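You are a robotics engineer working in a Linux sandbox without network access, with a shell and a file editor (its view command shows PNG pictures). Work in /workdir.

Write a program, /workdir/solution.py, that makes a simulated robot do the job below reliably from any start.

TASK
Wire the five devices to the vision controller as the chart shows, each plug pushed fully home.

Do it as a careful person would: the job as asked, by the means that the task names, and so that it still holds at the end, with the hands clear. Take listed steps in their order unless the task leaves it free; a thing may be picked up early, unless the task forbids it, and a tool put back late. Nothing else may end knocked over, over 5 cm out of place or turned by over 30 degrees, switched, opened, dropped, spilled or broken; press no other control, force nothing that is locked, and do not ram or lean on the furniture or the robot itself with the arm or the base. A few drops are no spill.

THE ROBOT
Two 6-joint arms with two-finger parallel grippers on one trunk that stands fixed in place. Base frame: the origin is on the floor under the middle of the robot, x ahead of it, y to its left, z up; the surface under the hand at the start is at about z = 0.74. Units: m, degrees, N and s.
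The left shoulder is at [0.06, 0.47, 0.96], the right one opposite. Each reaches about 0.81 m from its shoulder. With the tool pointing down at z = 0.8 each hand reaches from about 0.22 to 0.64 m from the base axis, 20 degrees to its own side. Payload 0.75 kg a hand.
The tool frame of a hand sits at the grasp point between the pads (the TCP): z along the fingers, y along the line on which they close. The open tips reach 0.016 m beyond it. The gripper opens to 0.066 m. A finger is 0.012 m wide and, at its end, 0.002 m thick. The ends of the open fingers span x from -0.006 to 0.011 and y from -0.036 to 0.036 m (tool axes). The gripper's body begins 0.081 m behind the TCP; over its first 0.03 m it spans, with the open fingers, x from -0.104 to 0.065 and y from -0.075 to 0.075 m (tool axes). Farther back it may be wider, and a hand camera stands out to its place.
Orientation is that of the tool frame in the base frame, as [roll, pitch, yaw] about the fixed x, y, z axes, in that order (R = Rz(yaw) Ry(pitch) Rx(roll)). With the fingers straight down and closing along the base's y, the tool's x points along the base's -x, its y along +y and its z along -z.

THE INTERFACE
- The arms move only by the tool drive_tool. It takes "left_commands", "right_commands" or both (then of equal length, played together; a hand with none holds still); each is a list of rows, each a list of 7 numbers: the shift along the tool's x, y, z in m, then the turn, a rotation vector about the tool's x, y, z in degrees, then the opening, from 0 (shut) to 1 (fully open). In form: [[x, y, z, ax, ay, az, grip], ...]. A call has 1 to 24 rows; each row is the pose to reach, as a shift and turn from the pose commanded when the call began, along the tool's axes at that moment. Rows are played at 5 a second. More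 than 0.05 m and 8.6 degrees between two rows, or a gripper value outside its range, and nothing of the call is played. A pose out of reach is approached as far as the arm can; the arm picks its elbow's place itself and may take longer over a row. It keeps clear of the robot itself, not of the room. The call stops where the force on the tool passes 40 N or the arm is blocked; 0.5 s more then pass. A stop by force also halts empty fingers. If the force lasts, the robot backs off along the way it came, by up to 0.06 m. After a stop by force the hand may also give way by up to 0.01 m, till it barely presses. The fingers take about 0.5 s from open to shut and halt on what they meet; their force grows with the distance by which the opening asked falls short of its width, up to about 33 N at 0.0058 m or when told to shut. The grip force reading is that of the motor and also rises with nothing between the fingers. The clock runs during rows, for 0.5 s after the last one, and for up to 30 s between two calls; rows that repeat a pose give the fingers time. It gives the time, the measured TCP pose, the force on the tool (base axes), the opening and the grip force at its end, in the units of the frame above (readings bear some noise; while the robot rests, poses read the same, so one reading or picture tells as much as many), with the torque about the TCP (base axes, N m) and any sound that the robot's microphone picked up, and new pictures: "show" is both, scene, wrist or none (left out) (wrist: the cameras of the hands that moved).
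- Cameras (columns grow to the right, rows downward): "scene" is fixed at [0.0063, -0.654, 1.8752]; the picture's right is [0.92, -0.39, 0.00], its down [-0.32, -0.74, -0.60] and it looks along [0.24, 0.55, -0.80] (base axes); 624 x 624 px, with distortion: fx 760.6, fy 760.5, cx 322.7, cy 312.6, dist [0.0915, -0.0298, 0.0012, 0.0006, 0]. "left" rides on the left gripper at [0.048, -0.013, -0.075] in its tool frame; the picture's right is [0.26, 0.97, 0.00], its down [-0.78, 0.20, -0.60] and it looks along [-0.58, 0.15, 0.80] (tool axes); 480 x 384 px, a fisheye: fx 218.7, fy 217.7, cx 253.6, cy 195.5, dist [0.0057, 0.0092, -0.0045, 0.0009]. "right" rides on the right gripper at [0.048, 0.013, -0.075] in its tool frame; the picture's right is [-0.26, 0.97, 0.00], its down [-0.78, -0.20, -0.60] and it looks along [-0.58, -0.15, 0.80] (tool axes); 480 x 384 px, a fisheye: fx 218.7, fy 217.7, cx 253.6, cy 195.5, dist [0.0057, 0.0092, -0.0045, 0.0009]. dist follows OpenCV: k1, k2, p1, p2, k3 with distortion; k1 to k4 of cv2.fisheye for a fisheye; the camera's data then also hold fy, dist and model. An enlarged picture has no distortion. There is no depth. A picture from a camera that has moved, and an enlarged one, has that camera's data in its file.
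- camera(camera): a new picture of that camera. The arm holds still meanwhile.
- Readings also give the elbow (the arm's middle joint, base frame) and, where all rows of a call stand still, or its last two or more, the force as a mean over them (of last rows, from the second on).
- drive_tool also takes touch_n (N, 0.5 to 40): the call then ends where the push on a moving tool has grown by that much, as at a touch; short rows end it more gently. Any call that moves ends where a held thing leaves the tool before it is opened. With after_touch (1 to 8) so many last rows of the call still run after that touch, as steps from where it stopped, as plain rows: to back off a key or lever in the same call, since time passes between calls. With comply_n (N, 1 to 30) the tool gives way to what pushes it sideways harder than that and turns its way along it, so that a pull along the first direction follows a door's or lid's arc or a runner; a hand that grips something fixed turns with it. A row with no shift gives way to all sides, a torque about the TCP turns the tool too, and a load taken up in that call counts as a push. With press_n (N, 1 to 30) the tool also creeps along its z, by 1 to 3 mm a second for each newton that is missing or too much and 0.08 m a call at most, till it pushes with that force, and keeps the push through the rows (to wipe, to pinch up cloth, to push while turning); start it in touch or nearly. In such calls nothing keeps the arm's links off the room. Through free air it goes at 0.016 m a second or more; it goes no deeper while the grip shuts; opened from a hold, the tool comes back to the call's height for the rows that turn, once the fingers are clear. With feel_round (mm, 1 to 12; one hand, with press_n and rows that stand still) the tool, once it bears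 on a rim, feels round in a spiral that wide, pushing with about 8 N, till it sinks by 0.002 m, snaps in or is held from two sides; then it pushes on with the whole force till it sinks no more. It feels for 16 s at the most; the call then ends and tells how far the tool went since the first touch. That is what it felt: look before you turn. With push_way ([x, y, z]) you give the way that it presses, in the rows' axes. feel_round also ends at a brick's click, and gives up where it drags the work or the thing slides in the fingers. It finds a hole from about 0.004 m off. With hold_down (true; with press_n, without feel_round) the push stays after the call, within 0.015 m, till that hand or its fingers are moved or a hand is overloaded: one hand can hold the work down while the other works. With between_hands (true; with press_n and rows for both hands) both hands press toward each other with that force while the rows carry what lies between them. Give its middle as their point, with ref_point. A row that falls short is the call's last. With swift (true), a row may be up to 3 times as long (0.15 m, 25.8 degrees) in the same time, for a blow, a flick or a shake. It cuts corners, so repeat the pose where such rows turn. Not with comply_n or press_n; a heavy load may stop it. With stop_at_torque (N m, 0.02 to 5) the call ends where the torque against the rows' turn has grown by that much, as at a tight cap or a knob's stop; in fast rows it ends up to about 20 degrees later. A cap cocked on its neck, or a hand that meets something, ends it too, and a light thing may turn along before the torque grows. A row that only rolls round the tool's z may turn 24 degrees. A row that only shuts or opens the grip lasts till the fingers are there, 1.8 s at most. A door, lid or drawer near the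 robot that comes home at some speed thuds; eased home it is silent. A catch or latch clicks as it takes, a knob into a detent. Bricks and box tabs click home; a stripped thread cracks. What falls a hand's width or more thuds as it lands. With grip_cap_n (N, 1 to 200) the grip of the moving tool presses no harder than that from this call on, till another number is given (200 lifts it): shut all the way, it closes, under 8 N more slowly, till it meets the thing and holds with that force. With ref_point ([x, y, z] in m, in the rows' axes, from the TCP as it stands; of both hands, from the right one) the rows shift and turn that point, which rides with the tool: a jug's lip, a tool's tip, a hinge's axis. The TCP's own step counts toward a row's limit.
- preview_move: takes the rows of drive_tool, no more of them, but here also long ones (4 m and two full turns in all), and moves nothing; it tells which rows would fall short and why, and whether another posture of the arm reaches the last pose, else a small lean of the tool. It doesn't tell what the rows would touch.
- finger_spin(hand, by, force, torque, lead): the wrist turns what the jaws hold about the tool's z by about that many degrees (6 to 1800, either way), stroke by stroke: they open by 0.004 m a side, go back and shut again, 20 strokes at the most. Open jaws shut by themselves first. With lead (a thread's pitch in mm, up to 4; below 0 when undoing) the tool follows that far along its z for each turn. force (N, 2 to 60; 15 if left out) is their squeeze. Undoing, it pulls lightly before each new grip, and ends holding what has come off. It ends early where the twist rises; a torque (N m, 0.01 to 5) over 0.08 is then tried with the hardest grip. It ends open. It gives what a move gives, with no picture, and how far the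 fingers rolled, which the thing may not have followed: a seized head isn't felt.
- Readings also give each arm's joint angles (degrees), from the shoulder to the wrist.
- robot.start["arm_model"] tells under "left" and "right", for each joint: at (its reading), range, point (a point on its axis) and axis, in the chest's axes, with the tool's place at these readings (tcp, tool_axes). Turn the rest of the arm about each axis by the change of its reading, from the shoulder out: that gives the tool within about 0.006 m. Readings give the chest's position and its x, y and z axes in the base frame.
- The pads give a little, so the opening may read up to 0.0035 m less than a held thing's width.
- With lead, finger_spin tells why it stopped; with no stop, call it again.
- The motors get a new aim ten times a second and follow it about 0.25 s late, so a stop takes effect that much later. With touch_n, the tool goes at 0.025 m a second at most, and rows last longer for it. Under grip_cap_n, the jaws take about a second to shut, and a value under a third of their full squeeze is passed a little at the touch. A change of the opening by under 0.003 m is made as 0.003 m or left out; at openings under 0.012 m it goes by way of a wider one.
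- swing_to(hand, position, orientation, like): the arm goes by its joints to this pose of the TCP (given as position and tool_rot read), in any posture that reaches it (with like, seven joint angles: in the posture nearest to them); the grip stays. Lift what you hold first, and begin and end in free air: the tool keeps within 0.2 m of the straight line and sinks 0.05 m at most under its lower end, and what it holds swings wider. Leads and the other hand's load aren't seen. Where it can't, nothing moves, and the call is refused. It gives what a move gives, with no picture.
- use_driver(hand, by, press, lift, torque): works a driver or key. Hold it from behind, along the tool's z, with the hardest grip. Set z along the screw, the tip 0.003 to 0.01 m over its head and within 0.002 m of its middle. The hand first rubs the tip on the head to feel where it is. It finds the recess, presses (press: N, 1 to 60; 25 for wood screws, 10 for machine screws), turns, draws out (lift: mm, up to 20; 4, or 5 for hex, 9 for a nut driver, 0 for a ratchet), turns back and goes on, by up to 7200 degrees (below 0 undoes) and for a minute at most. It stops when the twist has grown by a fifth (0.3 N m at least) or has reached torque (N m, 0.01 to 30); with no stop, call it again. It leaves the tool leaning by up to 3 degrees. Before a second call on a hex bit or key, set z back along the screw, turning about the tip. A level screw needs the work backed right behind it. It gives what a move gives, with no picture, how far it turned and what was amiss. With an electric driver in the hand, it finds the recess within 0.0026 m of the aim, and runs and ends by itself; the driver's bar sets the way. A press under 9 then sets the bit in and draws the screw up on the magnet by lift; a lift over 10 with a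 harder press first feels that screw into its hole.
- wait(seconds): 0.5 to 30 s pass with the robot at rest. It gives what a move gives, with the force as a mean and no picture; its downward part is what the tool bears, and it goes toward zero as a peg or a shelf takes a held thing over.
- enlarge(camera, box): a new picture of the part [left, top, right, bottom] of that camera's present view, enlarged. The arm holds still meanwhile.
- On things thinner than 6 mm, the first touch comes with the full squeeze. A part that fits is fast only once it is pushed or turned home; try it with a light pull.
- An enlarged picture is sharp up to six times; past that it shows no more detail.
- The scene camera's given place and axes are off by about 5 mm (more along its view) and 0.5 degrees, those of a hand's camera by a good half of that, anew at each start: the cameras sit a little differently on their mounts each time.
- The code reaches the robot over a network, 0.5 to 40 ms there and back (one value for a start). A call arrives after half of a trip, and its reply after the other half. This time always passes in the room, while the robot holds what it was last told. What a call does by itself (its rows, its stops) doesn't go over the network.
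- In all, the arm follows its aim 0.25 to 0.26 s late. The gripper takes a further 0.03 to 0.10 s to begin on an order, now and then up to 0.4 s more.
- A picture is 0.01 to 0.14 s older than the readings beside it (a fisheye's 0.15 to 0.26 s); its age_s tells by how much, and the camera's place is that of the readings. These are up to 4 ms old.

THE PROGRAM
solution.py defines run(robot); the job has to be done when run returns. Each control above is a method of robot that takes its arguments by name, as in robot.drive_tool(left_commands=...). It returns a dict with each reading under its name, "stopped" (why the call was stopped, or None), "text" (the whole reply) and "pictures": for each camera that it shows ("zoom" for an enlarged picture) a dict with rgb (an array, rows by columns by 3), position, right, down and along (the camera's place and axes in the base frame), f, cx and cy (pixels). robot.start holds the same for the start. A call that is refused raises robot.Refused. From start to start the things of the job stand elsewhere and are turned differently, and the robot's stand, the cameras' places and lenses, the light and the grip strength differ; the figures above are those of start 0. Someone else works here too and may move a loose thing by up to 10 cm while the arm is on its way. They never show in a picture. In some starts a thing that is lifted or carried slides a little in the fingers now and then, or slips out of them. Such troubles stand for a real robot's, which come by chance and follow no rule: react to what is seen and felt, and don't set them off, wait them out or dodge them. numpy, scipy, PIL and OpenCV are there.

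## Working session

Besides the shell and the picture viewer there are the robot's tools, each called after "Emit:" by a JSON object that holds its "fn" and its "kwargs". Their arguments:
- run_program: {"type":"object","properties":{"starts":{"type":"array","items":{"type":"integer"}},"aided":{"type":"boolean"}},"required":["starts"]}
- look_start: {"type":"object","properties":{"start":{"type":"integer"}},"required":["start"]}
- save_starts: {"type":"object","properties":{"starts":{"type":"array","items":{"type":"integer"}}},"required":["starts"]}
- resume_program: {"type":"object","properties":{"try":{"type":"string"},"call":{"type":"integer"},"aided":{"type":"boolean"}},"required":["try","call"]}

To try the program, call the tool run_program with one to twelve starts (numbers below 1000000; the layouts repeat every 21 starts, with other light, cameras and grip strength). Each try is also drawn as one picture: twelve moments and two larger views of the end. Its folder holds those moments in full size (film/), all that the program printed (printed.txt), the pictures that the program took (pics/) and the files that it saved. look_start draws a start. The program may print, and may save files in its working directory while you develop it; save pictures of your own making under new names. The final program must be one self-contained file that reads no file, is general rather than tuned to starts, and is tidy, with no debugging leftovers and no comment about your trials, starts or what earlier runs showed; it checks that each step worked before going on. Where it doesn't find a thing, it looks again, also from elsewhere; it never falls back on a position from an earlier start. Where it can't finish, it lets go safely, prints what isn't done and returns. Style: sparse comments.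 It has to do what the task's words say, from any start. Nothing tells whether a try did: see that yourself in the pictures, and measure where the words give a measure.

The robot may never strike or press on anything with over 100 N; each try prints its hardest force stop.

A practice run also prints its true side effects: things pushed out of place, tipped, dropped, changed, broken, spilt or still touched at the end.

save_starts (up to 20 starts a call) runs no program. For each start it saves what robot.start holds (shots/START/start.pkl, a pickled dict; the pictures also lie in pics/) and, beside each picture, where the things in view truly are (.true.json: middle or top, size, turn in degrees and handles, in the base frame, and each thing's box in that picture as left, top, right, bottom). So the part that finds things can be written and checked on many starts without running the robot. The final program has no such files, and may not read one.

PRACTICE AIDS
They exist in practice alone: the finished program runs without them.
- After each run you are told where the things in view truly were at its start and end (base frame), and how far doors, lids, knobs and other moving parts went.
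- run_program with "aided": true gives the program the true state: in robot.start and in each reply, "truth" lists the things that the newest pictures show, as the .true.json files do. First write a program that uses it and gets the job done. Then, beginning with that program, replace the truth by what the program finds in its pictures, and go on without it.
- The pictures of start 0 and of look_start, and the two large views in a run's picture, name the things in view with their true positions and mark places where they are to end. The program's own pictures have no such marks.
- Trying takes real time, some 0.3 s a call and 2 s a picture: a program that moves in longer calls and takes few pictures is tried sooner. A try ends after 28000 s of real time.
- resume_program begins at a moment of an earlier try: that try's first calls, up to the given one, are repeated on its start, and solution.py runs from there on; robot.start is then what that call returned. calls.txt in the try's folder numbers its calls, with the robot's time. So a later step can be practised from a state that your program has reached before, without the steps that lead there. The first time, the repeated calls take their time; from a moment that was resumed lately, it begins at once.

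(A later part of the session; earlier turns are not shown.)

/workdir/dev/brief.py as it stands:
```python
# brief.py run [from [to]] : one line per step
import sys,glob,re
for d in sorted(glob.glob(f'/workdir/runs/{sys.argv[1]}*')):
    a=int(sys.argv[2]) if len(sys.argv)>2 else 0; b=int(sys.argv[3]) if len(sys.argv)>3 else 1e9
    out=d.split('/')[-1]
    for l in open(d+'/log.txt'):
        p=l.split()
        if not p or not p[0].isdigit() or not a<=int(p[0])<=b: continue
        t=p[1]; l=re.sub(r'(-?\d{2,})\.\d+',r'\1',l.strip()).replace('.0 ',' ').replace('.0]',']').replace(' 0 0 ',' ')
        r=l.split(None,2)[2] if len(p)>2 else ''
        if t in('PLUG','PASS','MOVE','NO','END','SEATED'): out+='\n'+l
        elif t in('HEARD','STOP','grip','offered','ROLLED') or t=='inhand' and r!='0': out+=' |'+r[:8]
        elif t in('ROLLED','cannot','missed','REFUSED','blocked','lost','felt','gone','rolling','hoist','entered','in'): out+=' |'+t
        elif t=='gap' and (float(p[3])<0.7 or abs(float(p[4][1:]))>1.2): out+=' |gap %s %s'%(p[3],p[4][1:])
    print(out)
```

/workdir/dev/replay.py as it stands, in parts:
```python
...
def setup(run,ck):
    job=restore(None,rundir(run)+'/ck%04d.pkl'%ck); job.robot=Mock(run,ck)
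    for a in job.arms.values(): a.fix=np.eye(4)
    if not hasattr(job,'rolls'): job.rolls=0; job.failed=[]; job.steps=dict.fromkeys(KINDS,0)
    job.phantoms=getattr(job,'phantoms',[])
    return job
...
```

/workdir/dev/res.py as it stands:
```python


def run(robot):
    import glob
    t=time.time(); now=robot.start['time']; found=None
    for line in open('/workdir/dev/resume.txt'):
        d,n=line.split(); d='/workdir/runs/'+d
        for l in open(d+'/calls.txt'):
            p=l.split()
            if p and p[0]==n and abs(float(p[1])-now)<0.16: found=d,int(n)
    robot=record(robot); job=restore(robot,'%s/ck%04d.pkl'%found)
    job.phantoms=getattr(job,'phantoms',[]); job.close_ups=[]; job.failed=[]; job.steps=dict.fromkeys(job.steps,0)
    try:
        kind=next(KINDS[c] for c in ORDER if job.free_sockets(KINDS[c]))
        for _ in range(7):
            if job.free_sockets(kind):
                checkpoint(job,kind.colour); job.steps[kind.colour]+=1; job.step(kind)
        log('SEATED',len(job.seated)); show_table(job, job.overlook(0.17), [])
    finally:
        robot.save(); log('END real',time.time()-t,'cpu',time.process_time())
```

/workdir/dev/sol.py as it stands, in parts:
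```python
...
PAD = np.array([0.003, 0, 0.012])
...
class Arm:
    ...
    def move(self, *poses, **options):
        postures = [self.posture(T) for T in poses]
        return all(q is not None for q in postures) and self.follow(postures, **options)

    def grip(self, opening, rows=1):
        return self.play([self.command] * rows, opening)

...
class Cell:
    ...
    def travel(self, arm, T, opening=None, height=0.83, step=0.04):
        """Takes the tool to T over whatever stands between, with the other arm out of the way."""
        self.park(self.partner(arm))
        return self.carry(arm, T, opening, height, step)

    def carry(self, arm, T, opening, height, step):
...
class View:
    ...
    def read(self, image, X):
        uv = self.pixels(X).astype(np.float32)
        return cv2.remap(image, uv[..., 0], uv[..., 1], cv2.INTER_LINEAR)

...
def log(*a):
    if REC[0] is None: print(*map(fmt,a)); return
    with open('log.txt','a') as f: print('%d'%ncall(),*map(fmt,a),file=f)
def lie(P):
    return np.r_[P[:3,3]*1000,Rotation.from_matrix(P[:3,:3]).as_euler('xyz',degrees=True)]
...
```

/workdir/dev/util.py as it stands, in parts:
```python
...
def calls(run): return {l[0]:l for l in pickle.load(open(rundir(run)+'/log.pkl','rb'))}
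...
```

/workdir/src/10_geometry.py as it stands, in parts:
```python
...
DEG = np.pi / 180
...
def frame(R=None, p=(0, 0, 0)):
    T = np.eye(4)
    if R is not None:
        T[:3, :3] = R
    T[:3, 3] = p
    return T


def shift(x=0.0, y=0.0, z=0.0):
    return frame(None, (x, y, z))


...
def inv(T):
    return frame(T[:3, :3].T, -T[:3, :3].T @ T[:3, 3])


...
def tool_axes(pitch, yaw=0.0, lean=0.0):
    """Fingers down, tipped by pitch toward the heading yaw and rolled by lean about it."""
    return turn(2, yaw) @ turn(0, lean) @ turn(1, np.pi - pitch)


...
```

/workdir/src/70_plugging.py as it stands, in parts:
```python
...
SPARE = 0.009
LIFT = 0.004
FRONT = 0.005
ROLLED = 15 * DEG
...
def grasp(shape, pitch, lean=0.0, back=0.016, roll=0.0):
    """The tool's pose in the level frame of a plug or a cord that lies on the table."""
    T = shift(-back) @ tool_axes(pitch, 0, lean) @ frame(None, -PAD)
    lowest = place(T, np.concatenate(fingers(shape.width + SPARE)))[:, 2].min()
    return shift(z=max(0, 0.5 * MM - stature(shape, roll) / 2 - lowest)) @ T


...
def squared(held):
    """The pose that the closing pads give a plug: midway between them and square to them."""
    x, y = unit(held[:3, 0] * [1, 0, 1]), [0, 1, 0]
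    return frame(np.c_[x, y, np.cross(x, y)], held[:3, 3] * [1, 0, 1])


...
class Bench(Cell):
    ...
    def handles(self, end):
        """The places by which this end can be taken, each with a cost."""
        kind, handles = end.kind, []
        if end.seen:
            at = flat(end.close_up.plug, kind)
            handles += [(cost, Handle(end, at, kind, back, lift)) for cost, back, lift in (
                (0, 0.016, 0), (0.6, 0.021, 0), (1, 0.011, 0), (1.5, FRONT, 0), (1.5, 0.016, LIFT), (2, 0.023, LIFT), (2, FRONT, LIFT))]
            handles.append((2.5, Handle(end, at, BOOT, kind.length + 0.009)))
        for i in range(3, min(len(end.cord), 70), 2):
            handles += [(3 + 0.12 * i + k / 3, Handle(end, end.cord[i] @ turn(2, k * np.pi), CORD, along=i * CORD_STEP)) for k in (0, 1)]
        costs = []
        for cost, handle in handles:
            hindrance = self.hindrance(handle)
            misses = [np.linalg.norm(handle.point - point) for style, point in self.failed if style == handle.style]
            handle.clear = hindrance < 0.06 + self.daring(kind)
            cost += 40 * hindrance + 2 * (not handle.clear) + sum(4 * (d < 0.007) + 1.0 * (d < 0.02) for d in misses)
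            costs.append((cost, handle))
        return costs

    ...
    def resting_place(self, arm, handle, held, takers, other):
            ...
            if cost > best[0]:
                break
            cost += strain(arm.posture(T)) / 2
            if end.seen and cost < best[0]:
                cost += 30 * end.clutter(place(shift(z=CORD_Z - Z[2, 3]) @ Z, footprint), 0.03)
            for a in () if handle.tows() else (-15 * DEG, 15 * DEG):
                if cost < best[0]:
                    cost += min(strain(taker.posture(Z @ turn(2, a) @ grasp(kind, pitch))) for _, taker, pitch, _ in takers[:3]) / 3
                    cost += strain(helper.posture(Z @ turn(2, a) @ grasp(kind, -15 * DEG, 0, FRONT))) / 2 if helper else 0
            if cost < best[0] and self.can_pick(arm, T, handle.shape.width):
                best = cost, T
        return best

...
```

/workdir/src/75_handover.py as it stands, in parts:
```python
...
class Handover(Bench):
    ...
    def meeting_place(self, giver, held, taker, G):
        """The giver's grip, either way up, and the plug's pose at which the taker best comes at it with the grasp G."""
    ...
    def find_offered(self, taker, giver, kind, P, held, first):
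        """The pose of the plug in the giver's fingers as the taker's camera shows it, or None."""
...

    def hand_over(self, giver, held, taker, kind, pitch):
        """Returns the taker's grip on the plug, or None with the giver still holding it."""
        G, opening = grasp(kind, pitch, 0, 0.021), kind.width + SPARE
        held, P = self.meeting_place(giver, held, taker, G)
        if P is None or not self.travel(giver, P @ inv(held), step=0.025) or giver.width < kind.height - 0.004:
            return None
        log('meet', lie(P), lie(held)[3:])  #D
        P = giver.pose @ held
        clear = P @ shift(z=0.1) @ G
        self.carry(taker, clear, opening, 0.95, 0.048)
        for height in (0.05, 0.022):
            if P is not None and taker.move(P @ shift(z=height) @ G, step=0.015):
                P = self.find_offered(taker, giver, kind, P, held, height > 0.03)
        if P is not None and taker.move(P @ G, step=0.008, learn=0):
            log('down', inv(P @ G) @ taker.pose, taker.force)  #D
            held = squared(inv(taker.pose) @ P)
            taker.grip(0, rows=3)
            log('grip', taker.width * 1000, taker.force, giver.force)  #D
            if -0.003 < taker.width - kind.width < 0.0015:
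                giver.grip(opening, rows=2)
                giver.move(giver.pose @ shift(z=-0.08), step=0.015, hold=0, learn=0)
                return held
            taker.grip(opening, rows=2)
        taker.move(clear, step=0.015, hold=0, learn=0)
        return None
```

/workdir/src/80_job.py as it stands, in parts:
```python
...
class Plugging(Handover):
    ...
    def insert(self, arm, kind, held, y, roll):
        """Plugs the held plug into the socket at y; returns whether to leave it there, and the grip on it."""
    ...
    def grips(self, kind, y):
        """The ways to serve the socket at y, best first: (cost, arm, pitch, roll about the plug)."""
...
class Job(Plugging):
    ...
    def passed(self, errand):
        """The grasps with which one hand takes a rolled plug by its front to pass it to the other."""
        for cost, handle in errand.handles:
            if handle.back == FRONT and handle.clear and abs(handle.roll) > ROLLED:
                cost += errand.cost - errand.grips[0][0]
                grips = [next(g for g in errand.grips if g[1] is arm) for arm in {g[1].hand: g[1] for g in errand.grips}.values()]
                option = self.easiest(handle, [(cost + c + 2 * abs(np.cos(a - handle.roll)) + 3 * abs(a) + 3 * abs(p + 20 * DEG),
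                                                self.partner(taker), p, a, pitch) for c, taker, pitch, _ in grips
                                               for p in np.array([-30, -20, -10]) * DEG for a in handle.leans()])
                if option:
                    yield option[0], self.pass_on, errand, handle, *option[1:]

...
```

View /workdir/view/a.png

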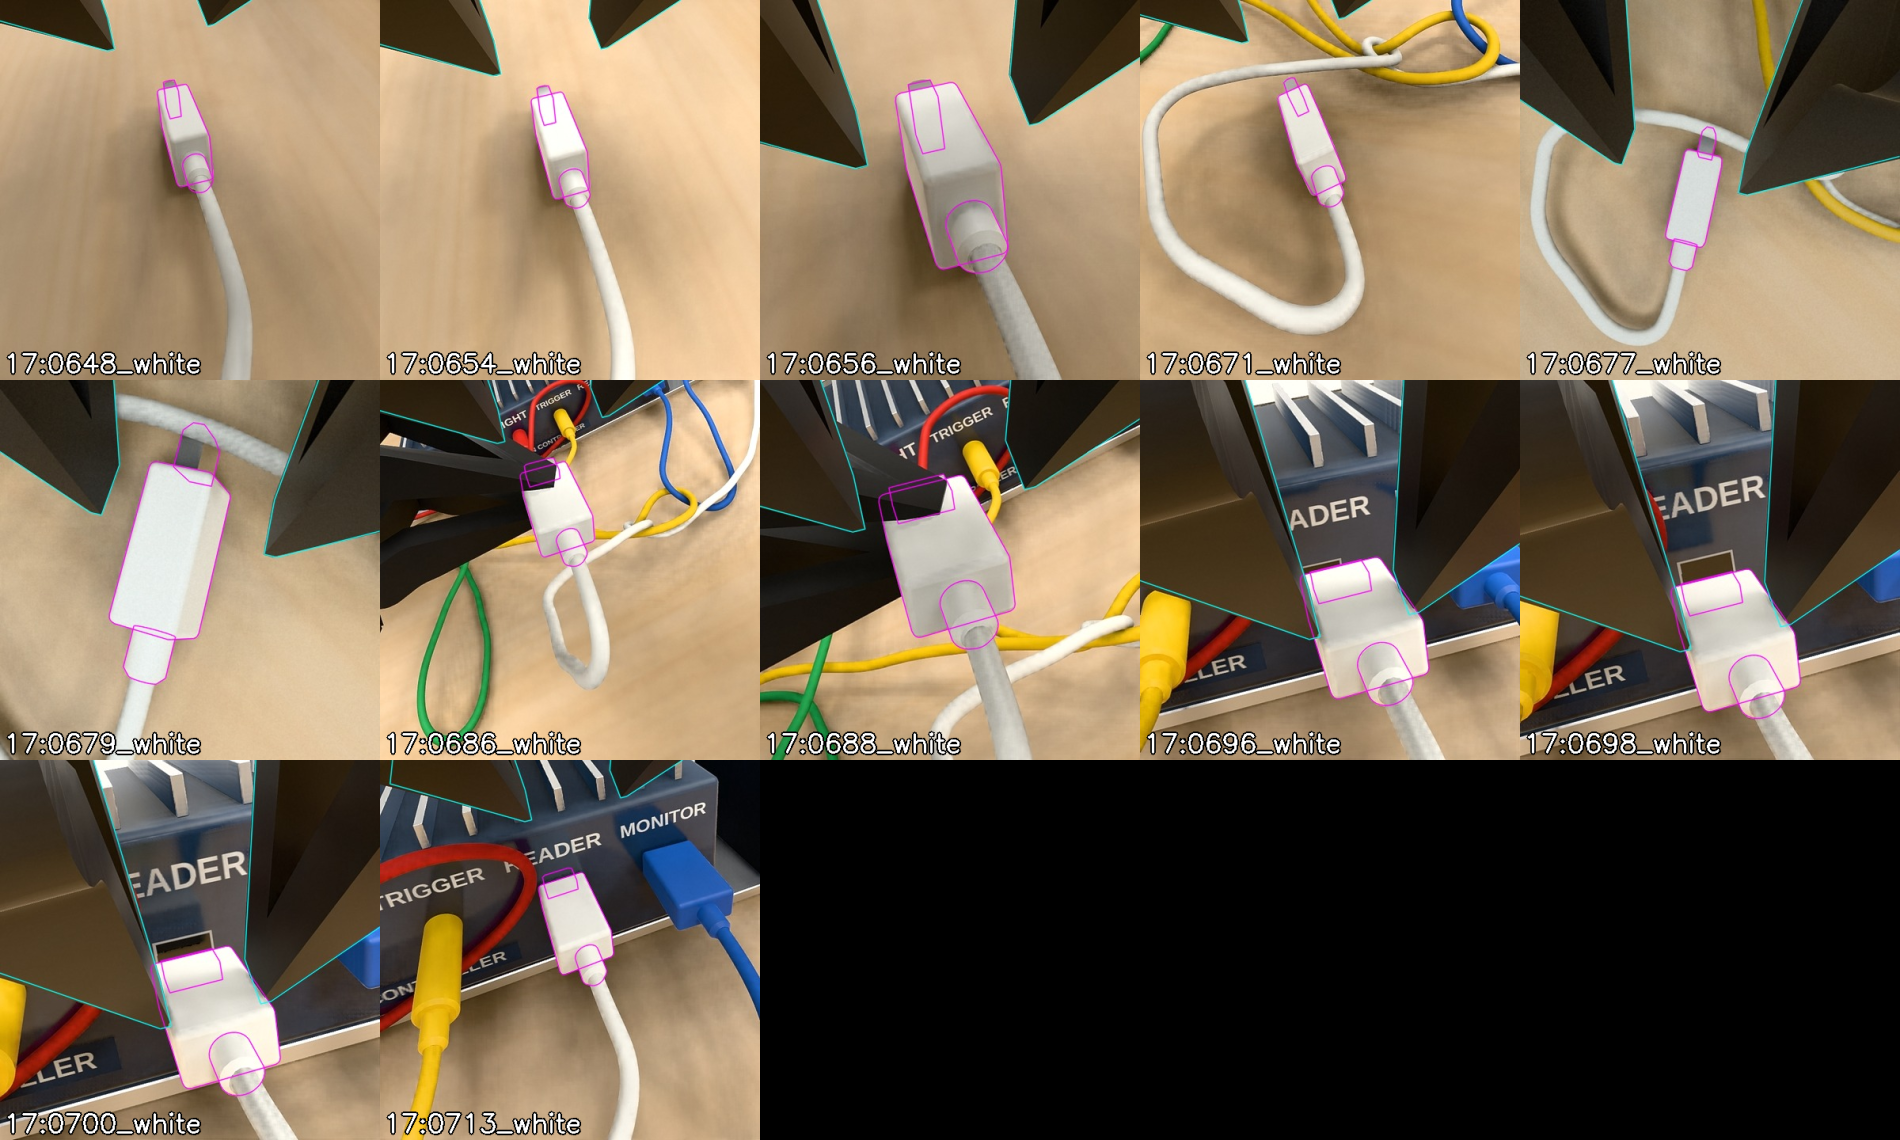

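```bash
cd /workdir/dev && sed -i "s/    job.phantoms=getattr(job,'phantoms',\[\])/    job.phantoms=getattr(job,'phantoms',[]); job.close_ups=getattr(job,'close_ups',[])/" replay.py && python3 - <<'EOF'
from util import *
C=calls('022_start17')
for n in range(683,696):
    r=C[n][3]
    if 'left_position' in r: print(n,C[n][1],list(C[n][2])[0][:5],'L',r['left_position'],r['left_tool_rot'],r['left_contact_force'],r['left_width'],'R',r['right_position'],r['right_tool_rot'],r['right_contact_force'],r['stopped'], [k for k in r if 'reach' in k or 'short' in k])
print(C[689][3]['text'][:600] if 'text' in C[689][3] else list(C[689][3]))
print(np.array(C[689][2]['right_commands'])*[1000,1000,1000,1,1,1,1])
EOF
```

```text
683 drive_tool left_ L [0.3232, 0.0061, 0.8946] [-104.4, -4.5, 160.4] [3.8, -3.3, -4.4] 0.011 R [0.3216, -0.2231, 1.178] [175.6, -3.6, -168.4] [1.3, 1.5, 0.5] None []
684 drive_tool right L [0.323, 0.0062, 0.8953] [-104.3, -4.4, 160.4] [4.4, -2.8, -3.9] 0.011 R [0.3013, -0.0426, 0.9917] [161.2, 20.9, 163.7] [0.5, 0.8, 2.9] None []
685 drive_tool right L [0.323, 0.0062, 0.8957] [-104.3, -4.4, 160.4] [2.9, -2.2, -3.2] 0.0107 R [0.3045, -0.0329, 0.9437] [161.2, 21.5, 162.4] [0.6, 0.9, 3.2] None []
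687 drive_tool right L [0.323, 0.0064, 0.8959] [-104.3, -4.4, 160.4] [2.8, -2.6, -3.8] 0.0107 R [0.3109, -0.0269, 0.9199] [159.3, 22.6, 163.2] [0.0, 0.2, 1.9] None []
689 drive_tool right L [0.3279, 0.0109, 0.8943] [-104.6, -4.0, 160.7] [2.2, 1.6, -7.2] 0.0107 R [0.3165, -0.0228, 0.9083] [159.7, 22.8, 162.5] [-2.9, -7.8, 6.6] None []
690 drive_tool right L [0.3264, 0.0102, 0.8942] [-104.6, -3.9, 160.5] [1.8, 1.0, -7.4] 0.0107 R [0.3147, -0.0196, 0.909] [159.4, 22.7, 162.8] [-2.4, -7.1, 5.0] None []
691 drive_tool left_ L [0.3283, 0.0133, 0.8914] [-105.2, -3.6, 160.6] [2.3, 2.8, -7.8] 0.0255 R [0.3166, -0.0185, 0.9129] [158.9, 22.9, 162.6] [-2.3, -6.7, 7.5] None []
692 drive_tool left_ L [0.3556, 0.0851, 0.9107] [-104.9, -4.1, 161.0] [4.2, -4.4, -3.6] 0.0267 R [0.3128, -0.0174, 0.9061] [159.8, 22.6, 163.3] [-0.4, -1.3, 2.2] None []
693 drive_tool left_ L [0.3277, 0.2143, 1.1713] [-178.8, 0.1, 163.1] [1.9, -1.3, -2.7] 0.0267 R [0.3128, -0.0175, 0.9054] [159.9, 22.5, 163.3] [1.1, -1.5, 1.5] None []
694 drive_tool left_ L [0.3274, 0.2155, 1.173] [-179.0, 0.4, 163.2] [1.2, 0.0, -2.8] 0.0 R [0.3128, -0.0176, 0.9052] [159.9, 22.5, 163.3] [0.1, -0.8, 0.7] None []
695 drive_tool right L [0.3274, 0.2157, 1.1735] [-178.9, 0.4, 163.2] [1.4, -0.3, -2.3] 0.0 R [0.4573, -0.082, 0.8164] [176.4, 25.8, 168.9] [-2.9, -2.5, 1.6] None []
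time: 1153.4
left_position: [0.3279, 0.0109, 0.8943]
left_tool_rot: [-104.6, -4.0, 160.7]
left_contact_force: [2.2, 1.6, -7.2]
left_wrist_torque: [-0.12, 0.03, -0.07]
left_width: 0.0107
left_gripper_force: 32.5
left_joint angles: [39.7, 37.3, 0.0, 99.3, 93.7, 66.3, -40.8]
left_elbow: [0.2361, 0.324, 1.163]
right_position: [0.3165, -0.0228, 0.9083]
right_tool_rot: [159.7, 22.8, 162.5]
right_contact_force: [-2.9, -7.8, 6.6]
right_wrist_torque: [-0.11, -0.09, -0.1]
right_width: 0.0265
right_gripper_force: 0.1
right_joint angles: [67.6, 22.1, 0.0, 94.6, -28.7, 43.4, 98.5]
right_elbow: [0.1241, -0.
[[ 2.98  1.9   4.56 -0.04  0.08 -0.13  0.41]
 [ 6.01  3.74  9.14 -0.07  0.17 -0.26  0.41]
 [ 9.1   5.51 13.74 -0.11  0.25 -0.39  0.41]
 [ 9.1   5.51 13.74 -0.11  0.25 -0.39  0.41]]
```

```bash
cd /workdir && cat > dev/sub.py <<'EOF'
def sub(path, *pairs):
    path='/workdir/'+path; s=open(path).read()
    for a,b in pairs:
        assert s.count(a)==1,(path,s.count(a),a[:70])
        s=s.replace(a,b)
    open(path,'w').write(s)
def cut(path,a,b,new):
    path='/workdir/'+path; s=open(path).read(); i=s.index(a); j=s.index(b,i) if b else len(s)
    open(path,'w').write(s[:i]+new+s[j:])
EOF
python3 - <<'EOF'
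import sys; sys.path.insert(0,'dev')
from sub import *
sub('src/70_plugging.py',("FRONT = 0.005","FRONT = 0.003"),
("(2, 0.023, LIFT), (2, FRONT, LIFT))]","(2, 0.023, LIFT), (2, 0.009, LIFT))]"),
("(1.5, FRONT, 0), (1.5, 0.016, LIFT)","(2, FRONT, 0), (1.5, 0.016, LIFT)"),
("grasp(kind, -15 * DEG, 0, FRONT)","grasp(kind, -25 * DEG, 0, FRONT)"))
sub('src/80_job.py',("3 * abs(p + 20 * DEG),","5 * abs(p + 30 * DEG),"),
("                grips = [next(g for g in errand.grips if g[1] is arm) for arm in {g[1].hand: g[1] for g in errand.grips}.values()]\n",
 "                grips = {g[1].hand: g for g in errand.grips[::-1]}.values()\n"))
cut('src/75_handover.py',"    def hand_over(",None,'''    def take_offered(self, taker, giver, kind, held, G):
        """Closes the taker's fingers on the plug; returns their grip on it, or None with them open."""
        P = giver.pose @ held
        for height in (0.05, 0.022):
            taker.move(P @ shift(z=height) @ G, step=0.015)
            P = self.find_offered(taker, giver, kind, P, held, height > 0.03)
            if P is None:
                return None
        before = giver.pose
        taker.move(P @ G, step=0.006, learn=0)
        P = giver.pose @ inv(before) @ P
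        log('down', inv(P) @ taker.pose @ inv(G), taker.force)  #D
        if (inv(P) @ taker.pose @ inv(G))[2, 3] > 0.004:
            return None
        held = squared(inv(taker.pose) @ P)
        taker.grip(0, rows=3)
        log('grip', taker.width * 1000, taker.force, giver.force)  #D
        if -0.003 < taker.width - kind.width < 0.0015:
            return held
        taker.grip(kind.width + SPARE, rows=2)
        return None

    def hand_over(self, giver, held, taker, kind, pitch):
        """Returns the taker's grip on the plug, or None with the giver still holding it."""
        grasps = [shift(-back) @ tool_axes(pitch) @ frame(None, -PAD) for back in (0.023, 0.026)]
        held, P = self.meeting_place(giver, held, taker, grasps[0])
        if P is None or not self.travel(giver, P @ inv(held), step=0.025) or giver.width < kind.height - 0.004:
            return None
        log('meet', lie(P), lie(held)[3:])  #D
        clear = giver.pose @ held @ shift(z=0.1) @ grasps[0]
        self.carry(taker, clear, kind.width + SPARE, 0.95, 0.048)
        for G in grasps:
            taken = self.take_offered(taker, giver, kind, held, G)
            if taken is not None:
                giver.grip(giver.width + 0.006, rows=2)
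                giver.move(giver.pose @ shift(z=-0.08), step=0.015, hold=0, learn=0)
                return taken
        taker.move(clear, step=0.015, hold=0, learn=0)
        return None
''')
EOF
python3 build.py dev/res.py
```

```text
(no output)
```

Emit:
{"fn": "resume_program", "kwargs": {"try": "runs/021_start11", "call": 288}}

```text
start 11: the program ran to its end; ended at 703 s after 83 calls; force stops 0; side effects: none; picture: runs/023_start11/film.png
truly, at the start (base frame, m): green lead middle [0.263, -0.258, 0.743]; green plug middle [0.188, -0.088, 0.747], turned 17.0 degrees; green plug middle [0.232, -0.086, 0.747], turned 17.0 degrees; red lead middle [0.483, -0.301, 0.743]; red plug middle [0.451, -0.143, 0.746], turned 23.0 degrees; red plug middle [0.494, -0.137, 0.746], turned 23.0 degrees; yellow lead middle [0.338, 0.177, 0.743]; yellow plug middle [0.353, 0.017, 0.746], turned -166.0 degrees; yellow plug middle [0.393, 0.034, 0.746], turned -168.0 degrees; white lead middle [0.342, 0.235, 0.746]; white plug middle [0.404, 0.113, 0.747], turned -144.0 degrees; white plug middle [0.435, 0.144, 0.746], turned -145.0 degrees; blue lead middle [0.268, 0.169, 0.744]; blue plug middle [0.237, 0.007, 0.746], turned 176.0 degrees; blue plug middle [0.281, 0.022, 0.746], turned 178.0 degrees
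truly, at the end (base frame, m): green lead middle [0.263, -0.258, 0.743]; green plug middle [0.188, -0.088, 0.747], turned 17.0 degrees; green plug middle [0.232, -0.087, 0.747], turned 17.0 degrees; red lead middle [0.459, 0.174, 0.78]; red plug middle [0.501, 0.281, 0.782], turned -92.0 degrees; red plug middle [0.501, 0.022, 0.782], turned -92.0 degrees; yellow lead middle [0.343, 0.169, 0.743]; yellow plug middle [0.361, 0.008, 0.747], turned -164.0 degrees; yellow plug middle [0.391, 0.027, 0.747], turned -170.0 degrees; white lead middle [0.422, -0.06, 0.768]; white plug middle [0.501, -0.195, 0.782], turned -91.0 degrees; white plug middle [0.5, -0.064, 0.782], turned -98.0 degrees; blue lead middle [0.345, 0.039, 0.75]; blue plug middle [0.182, -0.023, 0.746], turned -63.0 degrees; blue plug middle [0.35, -0.109, 0.751], turned -47.0 degrees
```

Emit:
{"fn": "resume_program", "kwargs": {"try": "runs/021_start18", "call": 477}}

```text
start 18: the program ran to its end; ended at 889 s after 66 calls; force stops 1, the hardest at 213 N; side effects: none; picture: runs/024_start18/film.png
truly, at the start (base frame, m): green lead middle [0.281, -0.26, 0.744]; green plug middle [0.201, -0.094, 0.747], turned 14.0 degrees; green plug middle [0.244, -0.089, 0.747], turned 15.0 degrees; red lead middle [0.347, -0.271, 0.743]; red plug middle [0.349, -0.099, 0.746], turned -8.0 degrees; red plug middle [0.39, -0.116, 0.746], turned -8.0 degrees; yellow lead middle [0.258, 0.172, 0.743]; yellow plug middle [0.189, 0.025, 0.746], turned 162.0 degrees; yellow plug middle [0.232, 0.024, 0.746], turned 162.0 degrees; white lead middle [0.375, 0.181, 0.745]; white plug middle [0.38, 0.042, 0.746], turned -173.0 degrees; white plug middle [0.417, 0.062, 0.746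], turned -170.0 degrees; blue lead middle [0.344, 0.201, 0.743]; blue plug middle [0.28, 0.042, 0.746], turned 163.0 degrees; blue plug middle [0.317, 0.065, 0.746], turned 160.0 degrees; wiring chart middle [0.774, -0.024, 0.903], turned -81.0 degrees
truly, at the end (base frame, m): green lead middle [0.376, 0.171, 0.763]; green plug middle [0.289, -0.053, 0.749], turned 32.0 degrees; green plug middle [0.503, 0.375, 0.782], turned -91.0 degrees; red lead middle [0.352, 0.157, 0.754]; red plug middle [0.501, 0.28, 0.782], turned -90.0 degrees; red plug middle [0.5, 0.022, 0.782], turned -90.0 degrees; yellow lead middle [0.359, 0.091, 0.756]; yellow plug middle [0.503, -0.022, 0.782], turned -90.0 degrees; yellow plug middle [0.503, 0.188, 0.782], turned -90.0 degrees; white lead middle [0.411, -0.089, 0.759]; white plug middle [0.5, -0.193, 0.781], turned -97.0 degrees; white plug middle [0.501, -0.067, 0.782], turned -88.0 degrees; blue lead middle [0.454, -0.156, 0.774]; blue plug middle [0.501, -0.33, 0.783], turned -90.0 degrees; blue plug middle [0.501, -0.11, 0.782], turned -90.0 degrees
```

Emit:
{"fn": "resume_program", "kwargs": {"try": "runs/021_start7", "call": 225}}

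```text
start 7: the program ran to its end; ended at 606 s after 138 calls; force stops 0; side effects: none; picture: runs/025_start7/film.png
truly, at the start (base frame, m): green lead middle [0.22, -0.306, 0.743]; green plug middle [0.206, -0.12, 0.747], turned -2.0 degrees; green plug middle [0.247, -0.134, 0.747], turned -2.0 degrees; red lead middle [0.353, -0.178, 0.743]; red plug middle [0.307, -0.013, 0.746], turned 9.0 degrees; red plug middle [0.35, -0.018, 0.746], turned 9.0 degrees; yellow lead middle [0.317, 0.255, 0.743]; yellow plug middle [0.204, 0.138, 0.746], turned 143.0 degrees; yellow plug middle [0.245, 0.123, 0.746], turned 143.0 degrees; white lead middle [0.479, 0.228, 0.743]; white plug middle [0.436, 0.104, 0.746], turned 156.0 degrees; white plug middle [0.479, 0.098, 0.746], turned 156.0 degrees; blue lead middle [0.405, 0.171, 0.744]; blue plug middle [0.396, 0.013, 0.746], turned -174.0 degrees; blue plug middle [0.437, 0.03, 0.746], turned -174.0 degrees
truly, at the end (base frame, m): green lead middle [0.22, -0.306, 0.743]; green plug middle [0.206, -0.12, 0.747], turned -2.0 degrees; green plug middle [0.247, -0.134, 0.747], turned -2.0 degrees; red lead middle [0.35, 0.141, 0.758]; red plug middle [0.5, 0.28, 0.782], turned -91.0 degrees; red plug middle [0.5, 0.021, 0.782], turned -88.0 degrees; yellow lead middle [0.32, 0.258, 0.743]; yellow plug middle [0.204, 0.139, 0.746], turned 143.0 degrees; yellow plug middle [0.254, 0.126, 0.747], turned 143.0 degrees; white lead middle [0.429, -0.164, 0.769]; white plug middle [0.501, -0.195, 0.782], turned -89.0 degrees; white plug middle [0.501, -0.066, 0.782], turned -89.0 degrees; blue lead middle [0.475, -0.149, 0.787]; blue plug middle [0.5, -0.33, 0.783], turned 90.0 degrees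; blue plug middle [0.453, 0.018, 0.76], turned 156.0 degrees
```

```bash
cd /workdir && python3 dev/brief.py 023; python3 dev/brief.py 024; python3 dev/brief.py 025; grep -hE " (meet|offered|down|inhand|lying) " runs/02[345]*/log.txt | cut -c1-140
```

```text
023_start11
293 PLUG blue right -0.11 [287 -72 180] (0.016, 0) [25 0 -0] |41
301 MOVE blue right -0.11 [285 -76 -176] (0.016, 0) [20 0] to [283 -18 168] |21 |42 |right st
319 PLUG blue right -0.11 [331 -108 -140] (0.016, 0) [25 10 -0] |46
327 PLUG blue right -0.11 [331 -113 -135] (0.016, 0.004) [20 40 -0] |0
342 MOVE blue left -0.11 [339 -113 -130] (0.016, 0) [30 10] to [285 -75 -151] |46
348 PLUG blue right -0.11 [339 -115 -132] (0.016, 0.004) [20 40 -0] |0
363 PLUG blue right -0.11 [337 -110 -140] (0.016, 0) [25 10 -0] |42
366 SEATED 4
371 END real 317 cpu 73
024_start18
481 PLUG green left 0.066 [360 173 -70] (0.016, 0) [35 0 0] |86
489 MOVE green left 0.066 [358 177 -71] (0.016, 0) [10 0] to [313 2 -61] |13 |90
504 PLUG green left 0.066 [309 2.7 -60] (0.016, 0) [20 0 0] |76
510 PASS green right 0.066 [309 1 -59] (0.003, 0) [-30 0 76 30] |1.02
516 PLUG green left 0.066 [311 2.5 -60] (0.016, 0) [20 0 0] |76
522 MOVE green left 0.066 [311 0.3 -59] (0.016, 0.004) [10 0] to [301 -61 -60] |13 |90
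537 PLUG green left 0.066 [298 -60 -60] (0.016, 0) [20 0 0] |78
539 SEATED 9
543 END real 197 cpu 36
025_start7
234 PLUG blue right -0.11 [297 -203 90] (0.016, 0) [30 0 -0] |89
248 MOVE blue right -0.11 [294 -201 92] (0.016, 0) [30 0] to [342 1.4 94] |10 |90
270 PLUG blue right -0.33 [329 8.6 110] (0.016, 0) [20 0 -0] |87
282 MOVE blue right -0.11 [207 -62 -161] hoist 0.035 [30 0] 9 to [344 150 771] |2.9
302 PLUG blue right -0.33 [244 5.3 -140] (0.016, 0) [20 0 -0] |20 |snap
339 MOVE blue right -0.11 [495 -109 99] cord 0.035 [-10 -20] to [403 -130 132] |gone
353 MOVE blue right -0.11 [496 -118 98] cord 0.045 [-10 -20] to [409 -138 130] |gone
359 SEATED 5
363 END real 389 cpu 34
296 lying [0.53, 0.16] 0.983 [285.6 -76.3 746.9 41.2 0.4 -176.0]
304 lying [0.55, 0.29] 0.973 [286.3 -76.1 747.8 42.2 0.4 -176.0]
306 lying [0.43, 0.19] 0.955 [285.9 -75.9 748.3 42.2 0.4 -175.9]
307 down [0.0 -0.7 -1.0] [-3.4 -5.3 2.6]
308 inhand 42.3
322 lying [0.61, 0.35] 0.976 [331.0 -113.8 745.3 46.3 -0.0 -135.8]
330 lying [0.7, 0.65] 0.971 [331.5 -112.8 749.3 45.6 -0.0 -135.9]
332 lying [0.56, 0.31] 0.947 [331.8 -112.0 749.5 45.7 0.5 -135.5]
333 down [-0.3 1.9 3.2] [0.8 3.1 0.9]
344 lying [0.58, 0.32] 0.971 [339.3 -115.6 747.0 46.0 0.2 -132.7]
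351 lying [0.67, 0.62] 0.968 [336.6 -115.8 748.9 48.0 -1.0 -133.2]
353 lying [0.57, 0.3] 0.946 [337.1 -114.9 749.7 46.7 0.3 -132.4]
354 down [-0.4 0.7 1.2] [0.4 1.8 2.4]
366 lying [0.55, 0.28] 0.977 [336.9 -114.4 747.6 42.9 -0.1 -136.1]
484 lying [0.85, 0.94] 0.943 [358.3 177.0 746.4 86.8 -3.8 -71.1]
491 lying [0.86, 0.94] 0.943 [360.4 173.1 747.0 86.9 -3.1 -71.2]
493 lying [0.81, 0.94] 0.941 [360.2 172.5 748.4 86.8 -5.2 -71.2]
494 down [-0.3 1.2 -1.8] [-2.4 1.2 1.6]
495 inhand 90
506 lying [0.89, 0.96] 0.959 [309.9 1.0 745.3 76.2 0.7 -59.8]
512 lying [0.87, 0.83] 0.87 [311.8 2.5 745.9 1.0 2.3 -60.0]
518 lying [0.9, 0.96] 0.965 [311.3 0.3 745.9 76.1 0.0 -59.7]
524 lying [0.91, 0.96] 0.96 [311.9 0.6 745.3 76.5 -0.1 -59.7]
526 lying [0.81, 0.96] 0.956 [311.6 0.7 745.7 75.2 -0.4 -59.8]
527 down [-0.2 0.1 0.4] [1.0 -1.7 1.6]
528 inhand 90
539 lying [0.89, 0.96] 0.956 [300.8 -63.3 745.6 78.2 -0.2 -58.2]
239 lying [0.42, 0.96] 0.956 [294.2 -201.4 748.8 89.0 1.5 92.0]
253 lying [0.4, 0.97] 0.97 [294.1 -201.6 748.8 89.3 1.4 92.1]
255 lying [0.04, 0.77] 0.776 [294.1 -202.9 749.1 -91.5 3.6 91.0]
256 down [0.9 -0.7 0.2] [1.6 0.2 2.5]
257 inhand 90
274 lying [0.39, 0.98] 0.978 [329.1 4.5 747.8 87.5 2.0 108.4]
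291 down [-0.8 0.1 0.1] [-0.3 -0.7 1.3]
305 lying [0.98, 0.22] 0.975 [243.6 0.4 742.9 -0.2 0.7 -136.2]
307 lying [0.96, 0.18] 0.961 [243.5 -0.2 742.4 0.3 0.2 -136.1]
308 down [-0.7 -2.3 0.4] [-1.3 -4.7 6.4]
309 inhand 0
```

```bash
cd /workdir && wc -l src/*.py && cat build.py && cat dev/res.py dev/full.py dev/resume.txt && ls runs | tail -20
```

```text
   159 src/10_geometry.py
    24 src/20_glyphs.py
   160 src/21_face.py
   197 src/30_plugs.py
    50 src/40_space.py
   178 src/50_arm.py
   169 src/60_cell.py
   168 src/65_table.py
   416 src/70_plugging.py
    83 src/75_handover.py
   406 src/80_job.py
  2010 total
import glob,sys,re
parts=sorted(glob.glob('/workdir/src/[0-9]*.py'))
s=''.join(open(p).read() for p in parts)
hook=open('/workdir/dev/hook.py').read()
open('/workdir/dev/sol.py','w').write(s+hook)
if len(sys.argv)>1:
    if sys.argv[1]=='final':
        s=''.join(l for l in s.splitlines(True) if not l.rstrip().endswith('#D'))
    else:
        s+=hook+open(sys.argv[1]).read()
    open('/workdir/solution.py','w').write(s)


def run(robot):
    import glob
    t=time.time(); now=robot.start['time']; found=None
    for line in open('/workdir/dev/resume.txt'):
        d,n=line.split(); d='/workdir/runs/'+d
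        for l in open(d+'/calls.txt'):
            p=l.split()
            if p and p[0]==n and abs(float(p[1])-now)<0.16: found=d,int(n)
    robot=record(robot); job=restore(robot,'%s/ck%04d.pkl'%found)
    job.phantoms=getattr(job,'phantoms',[]); job.close_ups=[]; job.failed=[]; job.steps=dict.fromkeys(job.steps,0)
    try:
        kind=next(KINDS[c] for c in ORDER if job.free_sockets(KINDS[c]))
        for _ in range(7):
            if job.free_sockets(kind):
                checkpoint(job,kind.colour); job.steps[kind.colour]+=1; job.step(kind)
        log('SEATED',len(job.seated)); show_table(job, job.overlook(0.17), [])
    finally:
        robot.save(); log('END real',time.time()-t,'cpu',time.process_time())


main=run
def run(robot):
    robot=record(robot); t=time.time()
    try: main(robot)
    finally:
        robot.save(); log('END real',time.time()-t,'cpu',time.process_time())
021_start17 642
021_start18 477
021_start8 327
021_start11 288
021_start7 225
018_start8
018_start9
019_start8
020_start8
021_start0
021_start11
021_start14
021_start15
021_start16
021_start17
021_start18
021_start19
021_start2
021_start4
021_start7
021_start8
022_start17
023_start11
024_start18
025_start7
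```

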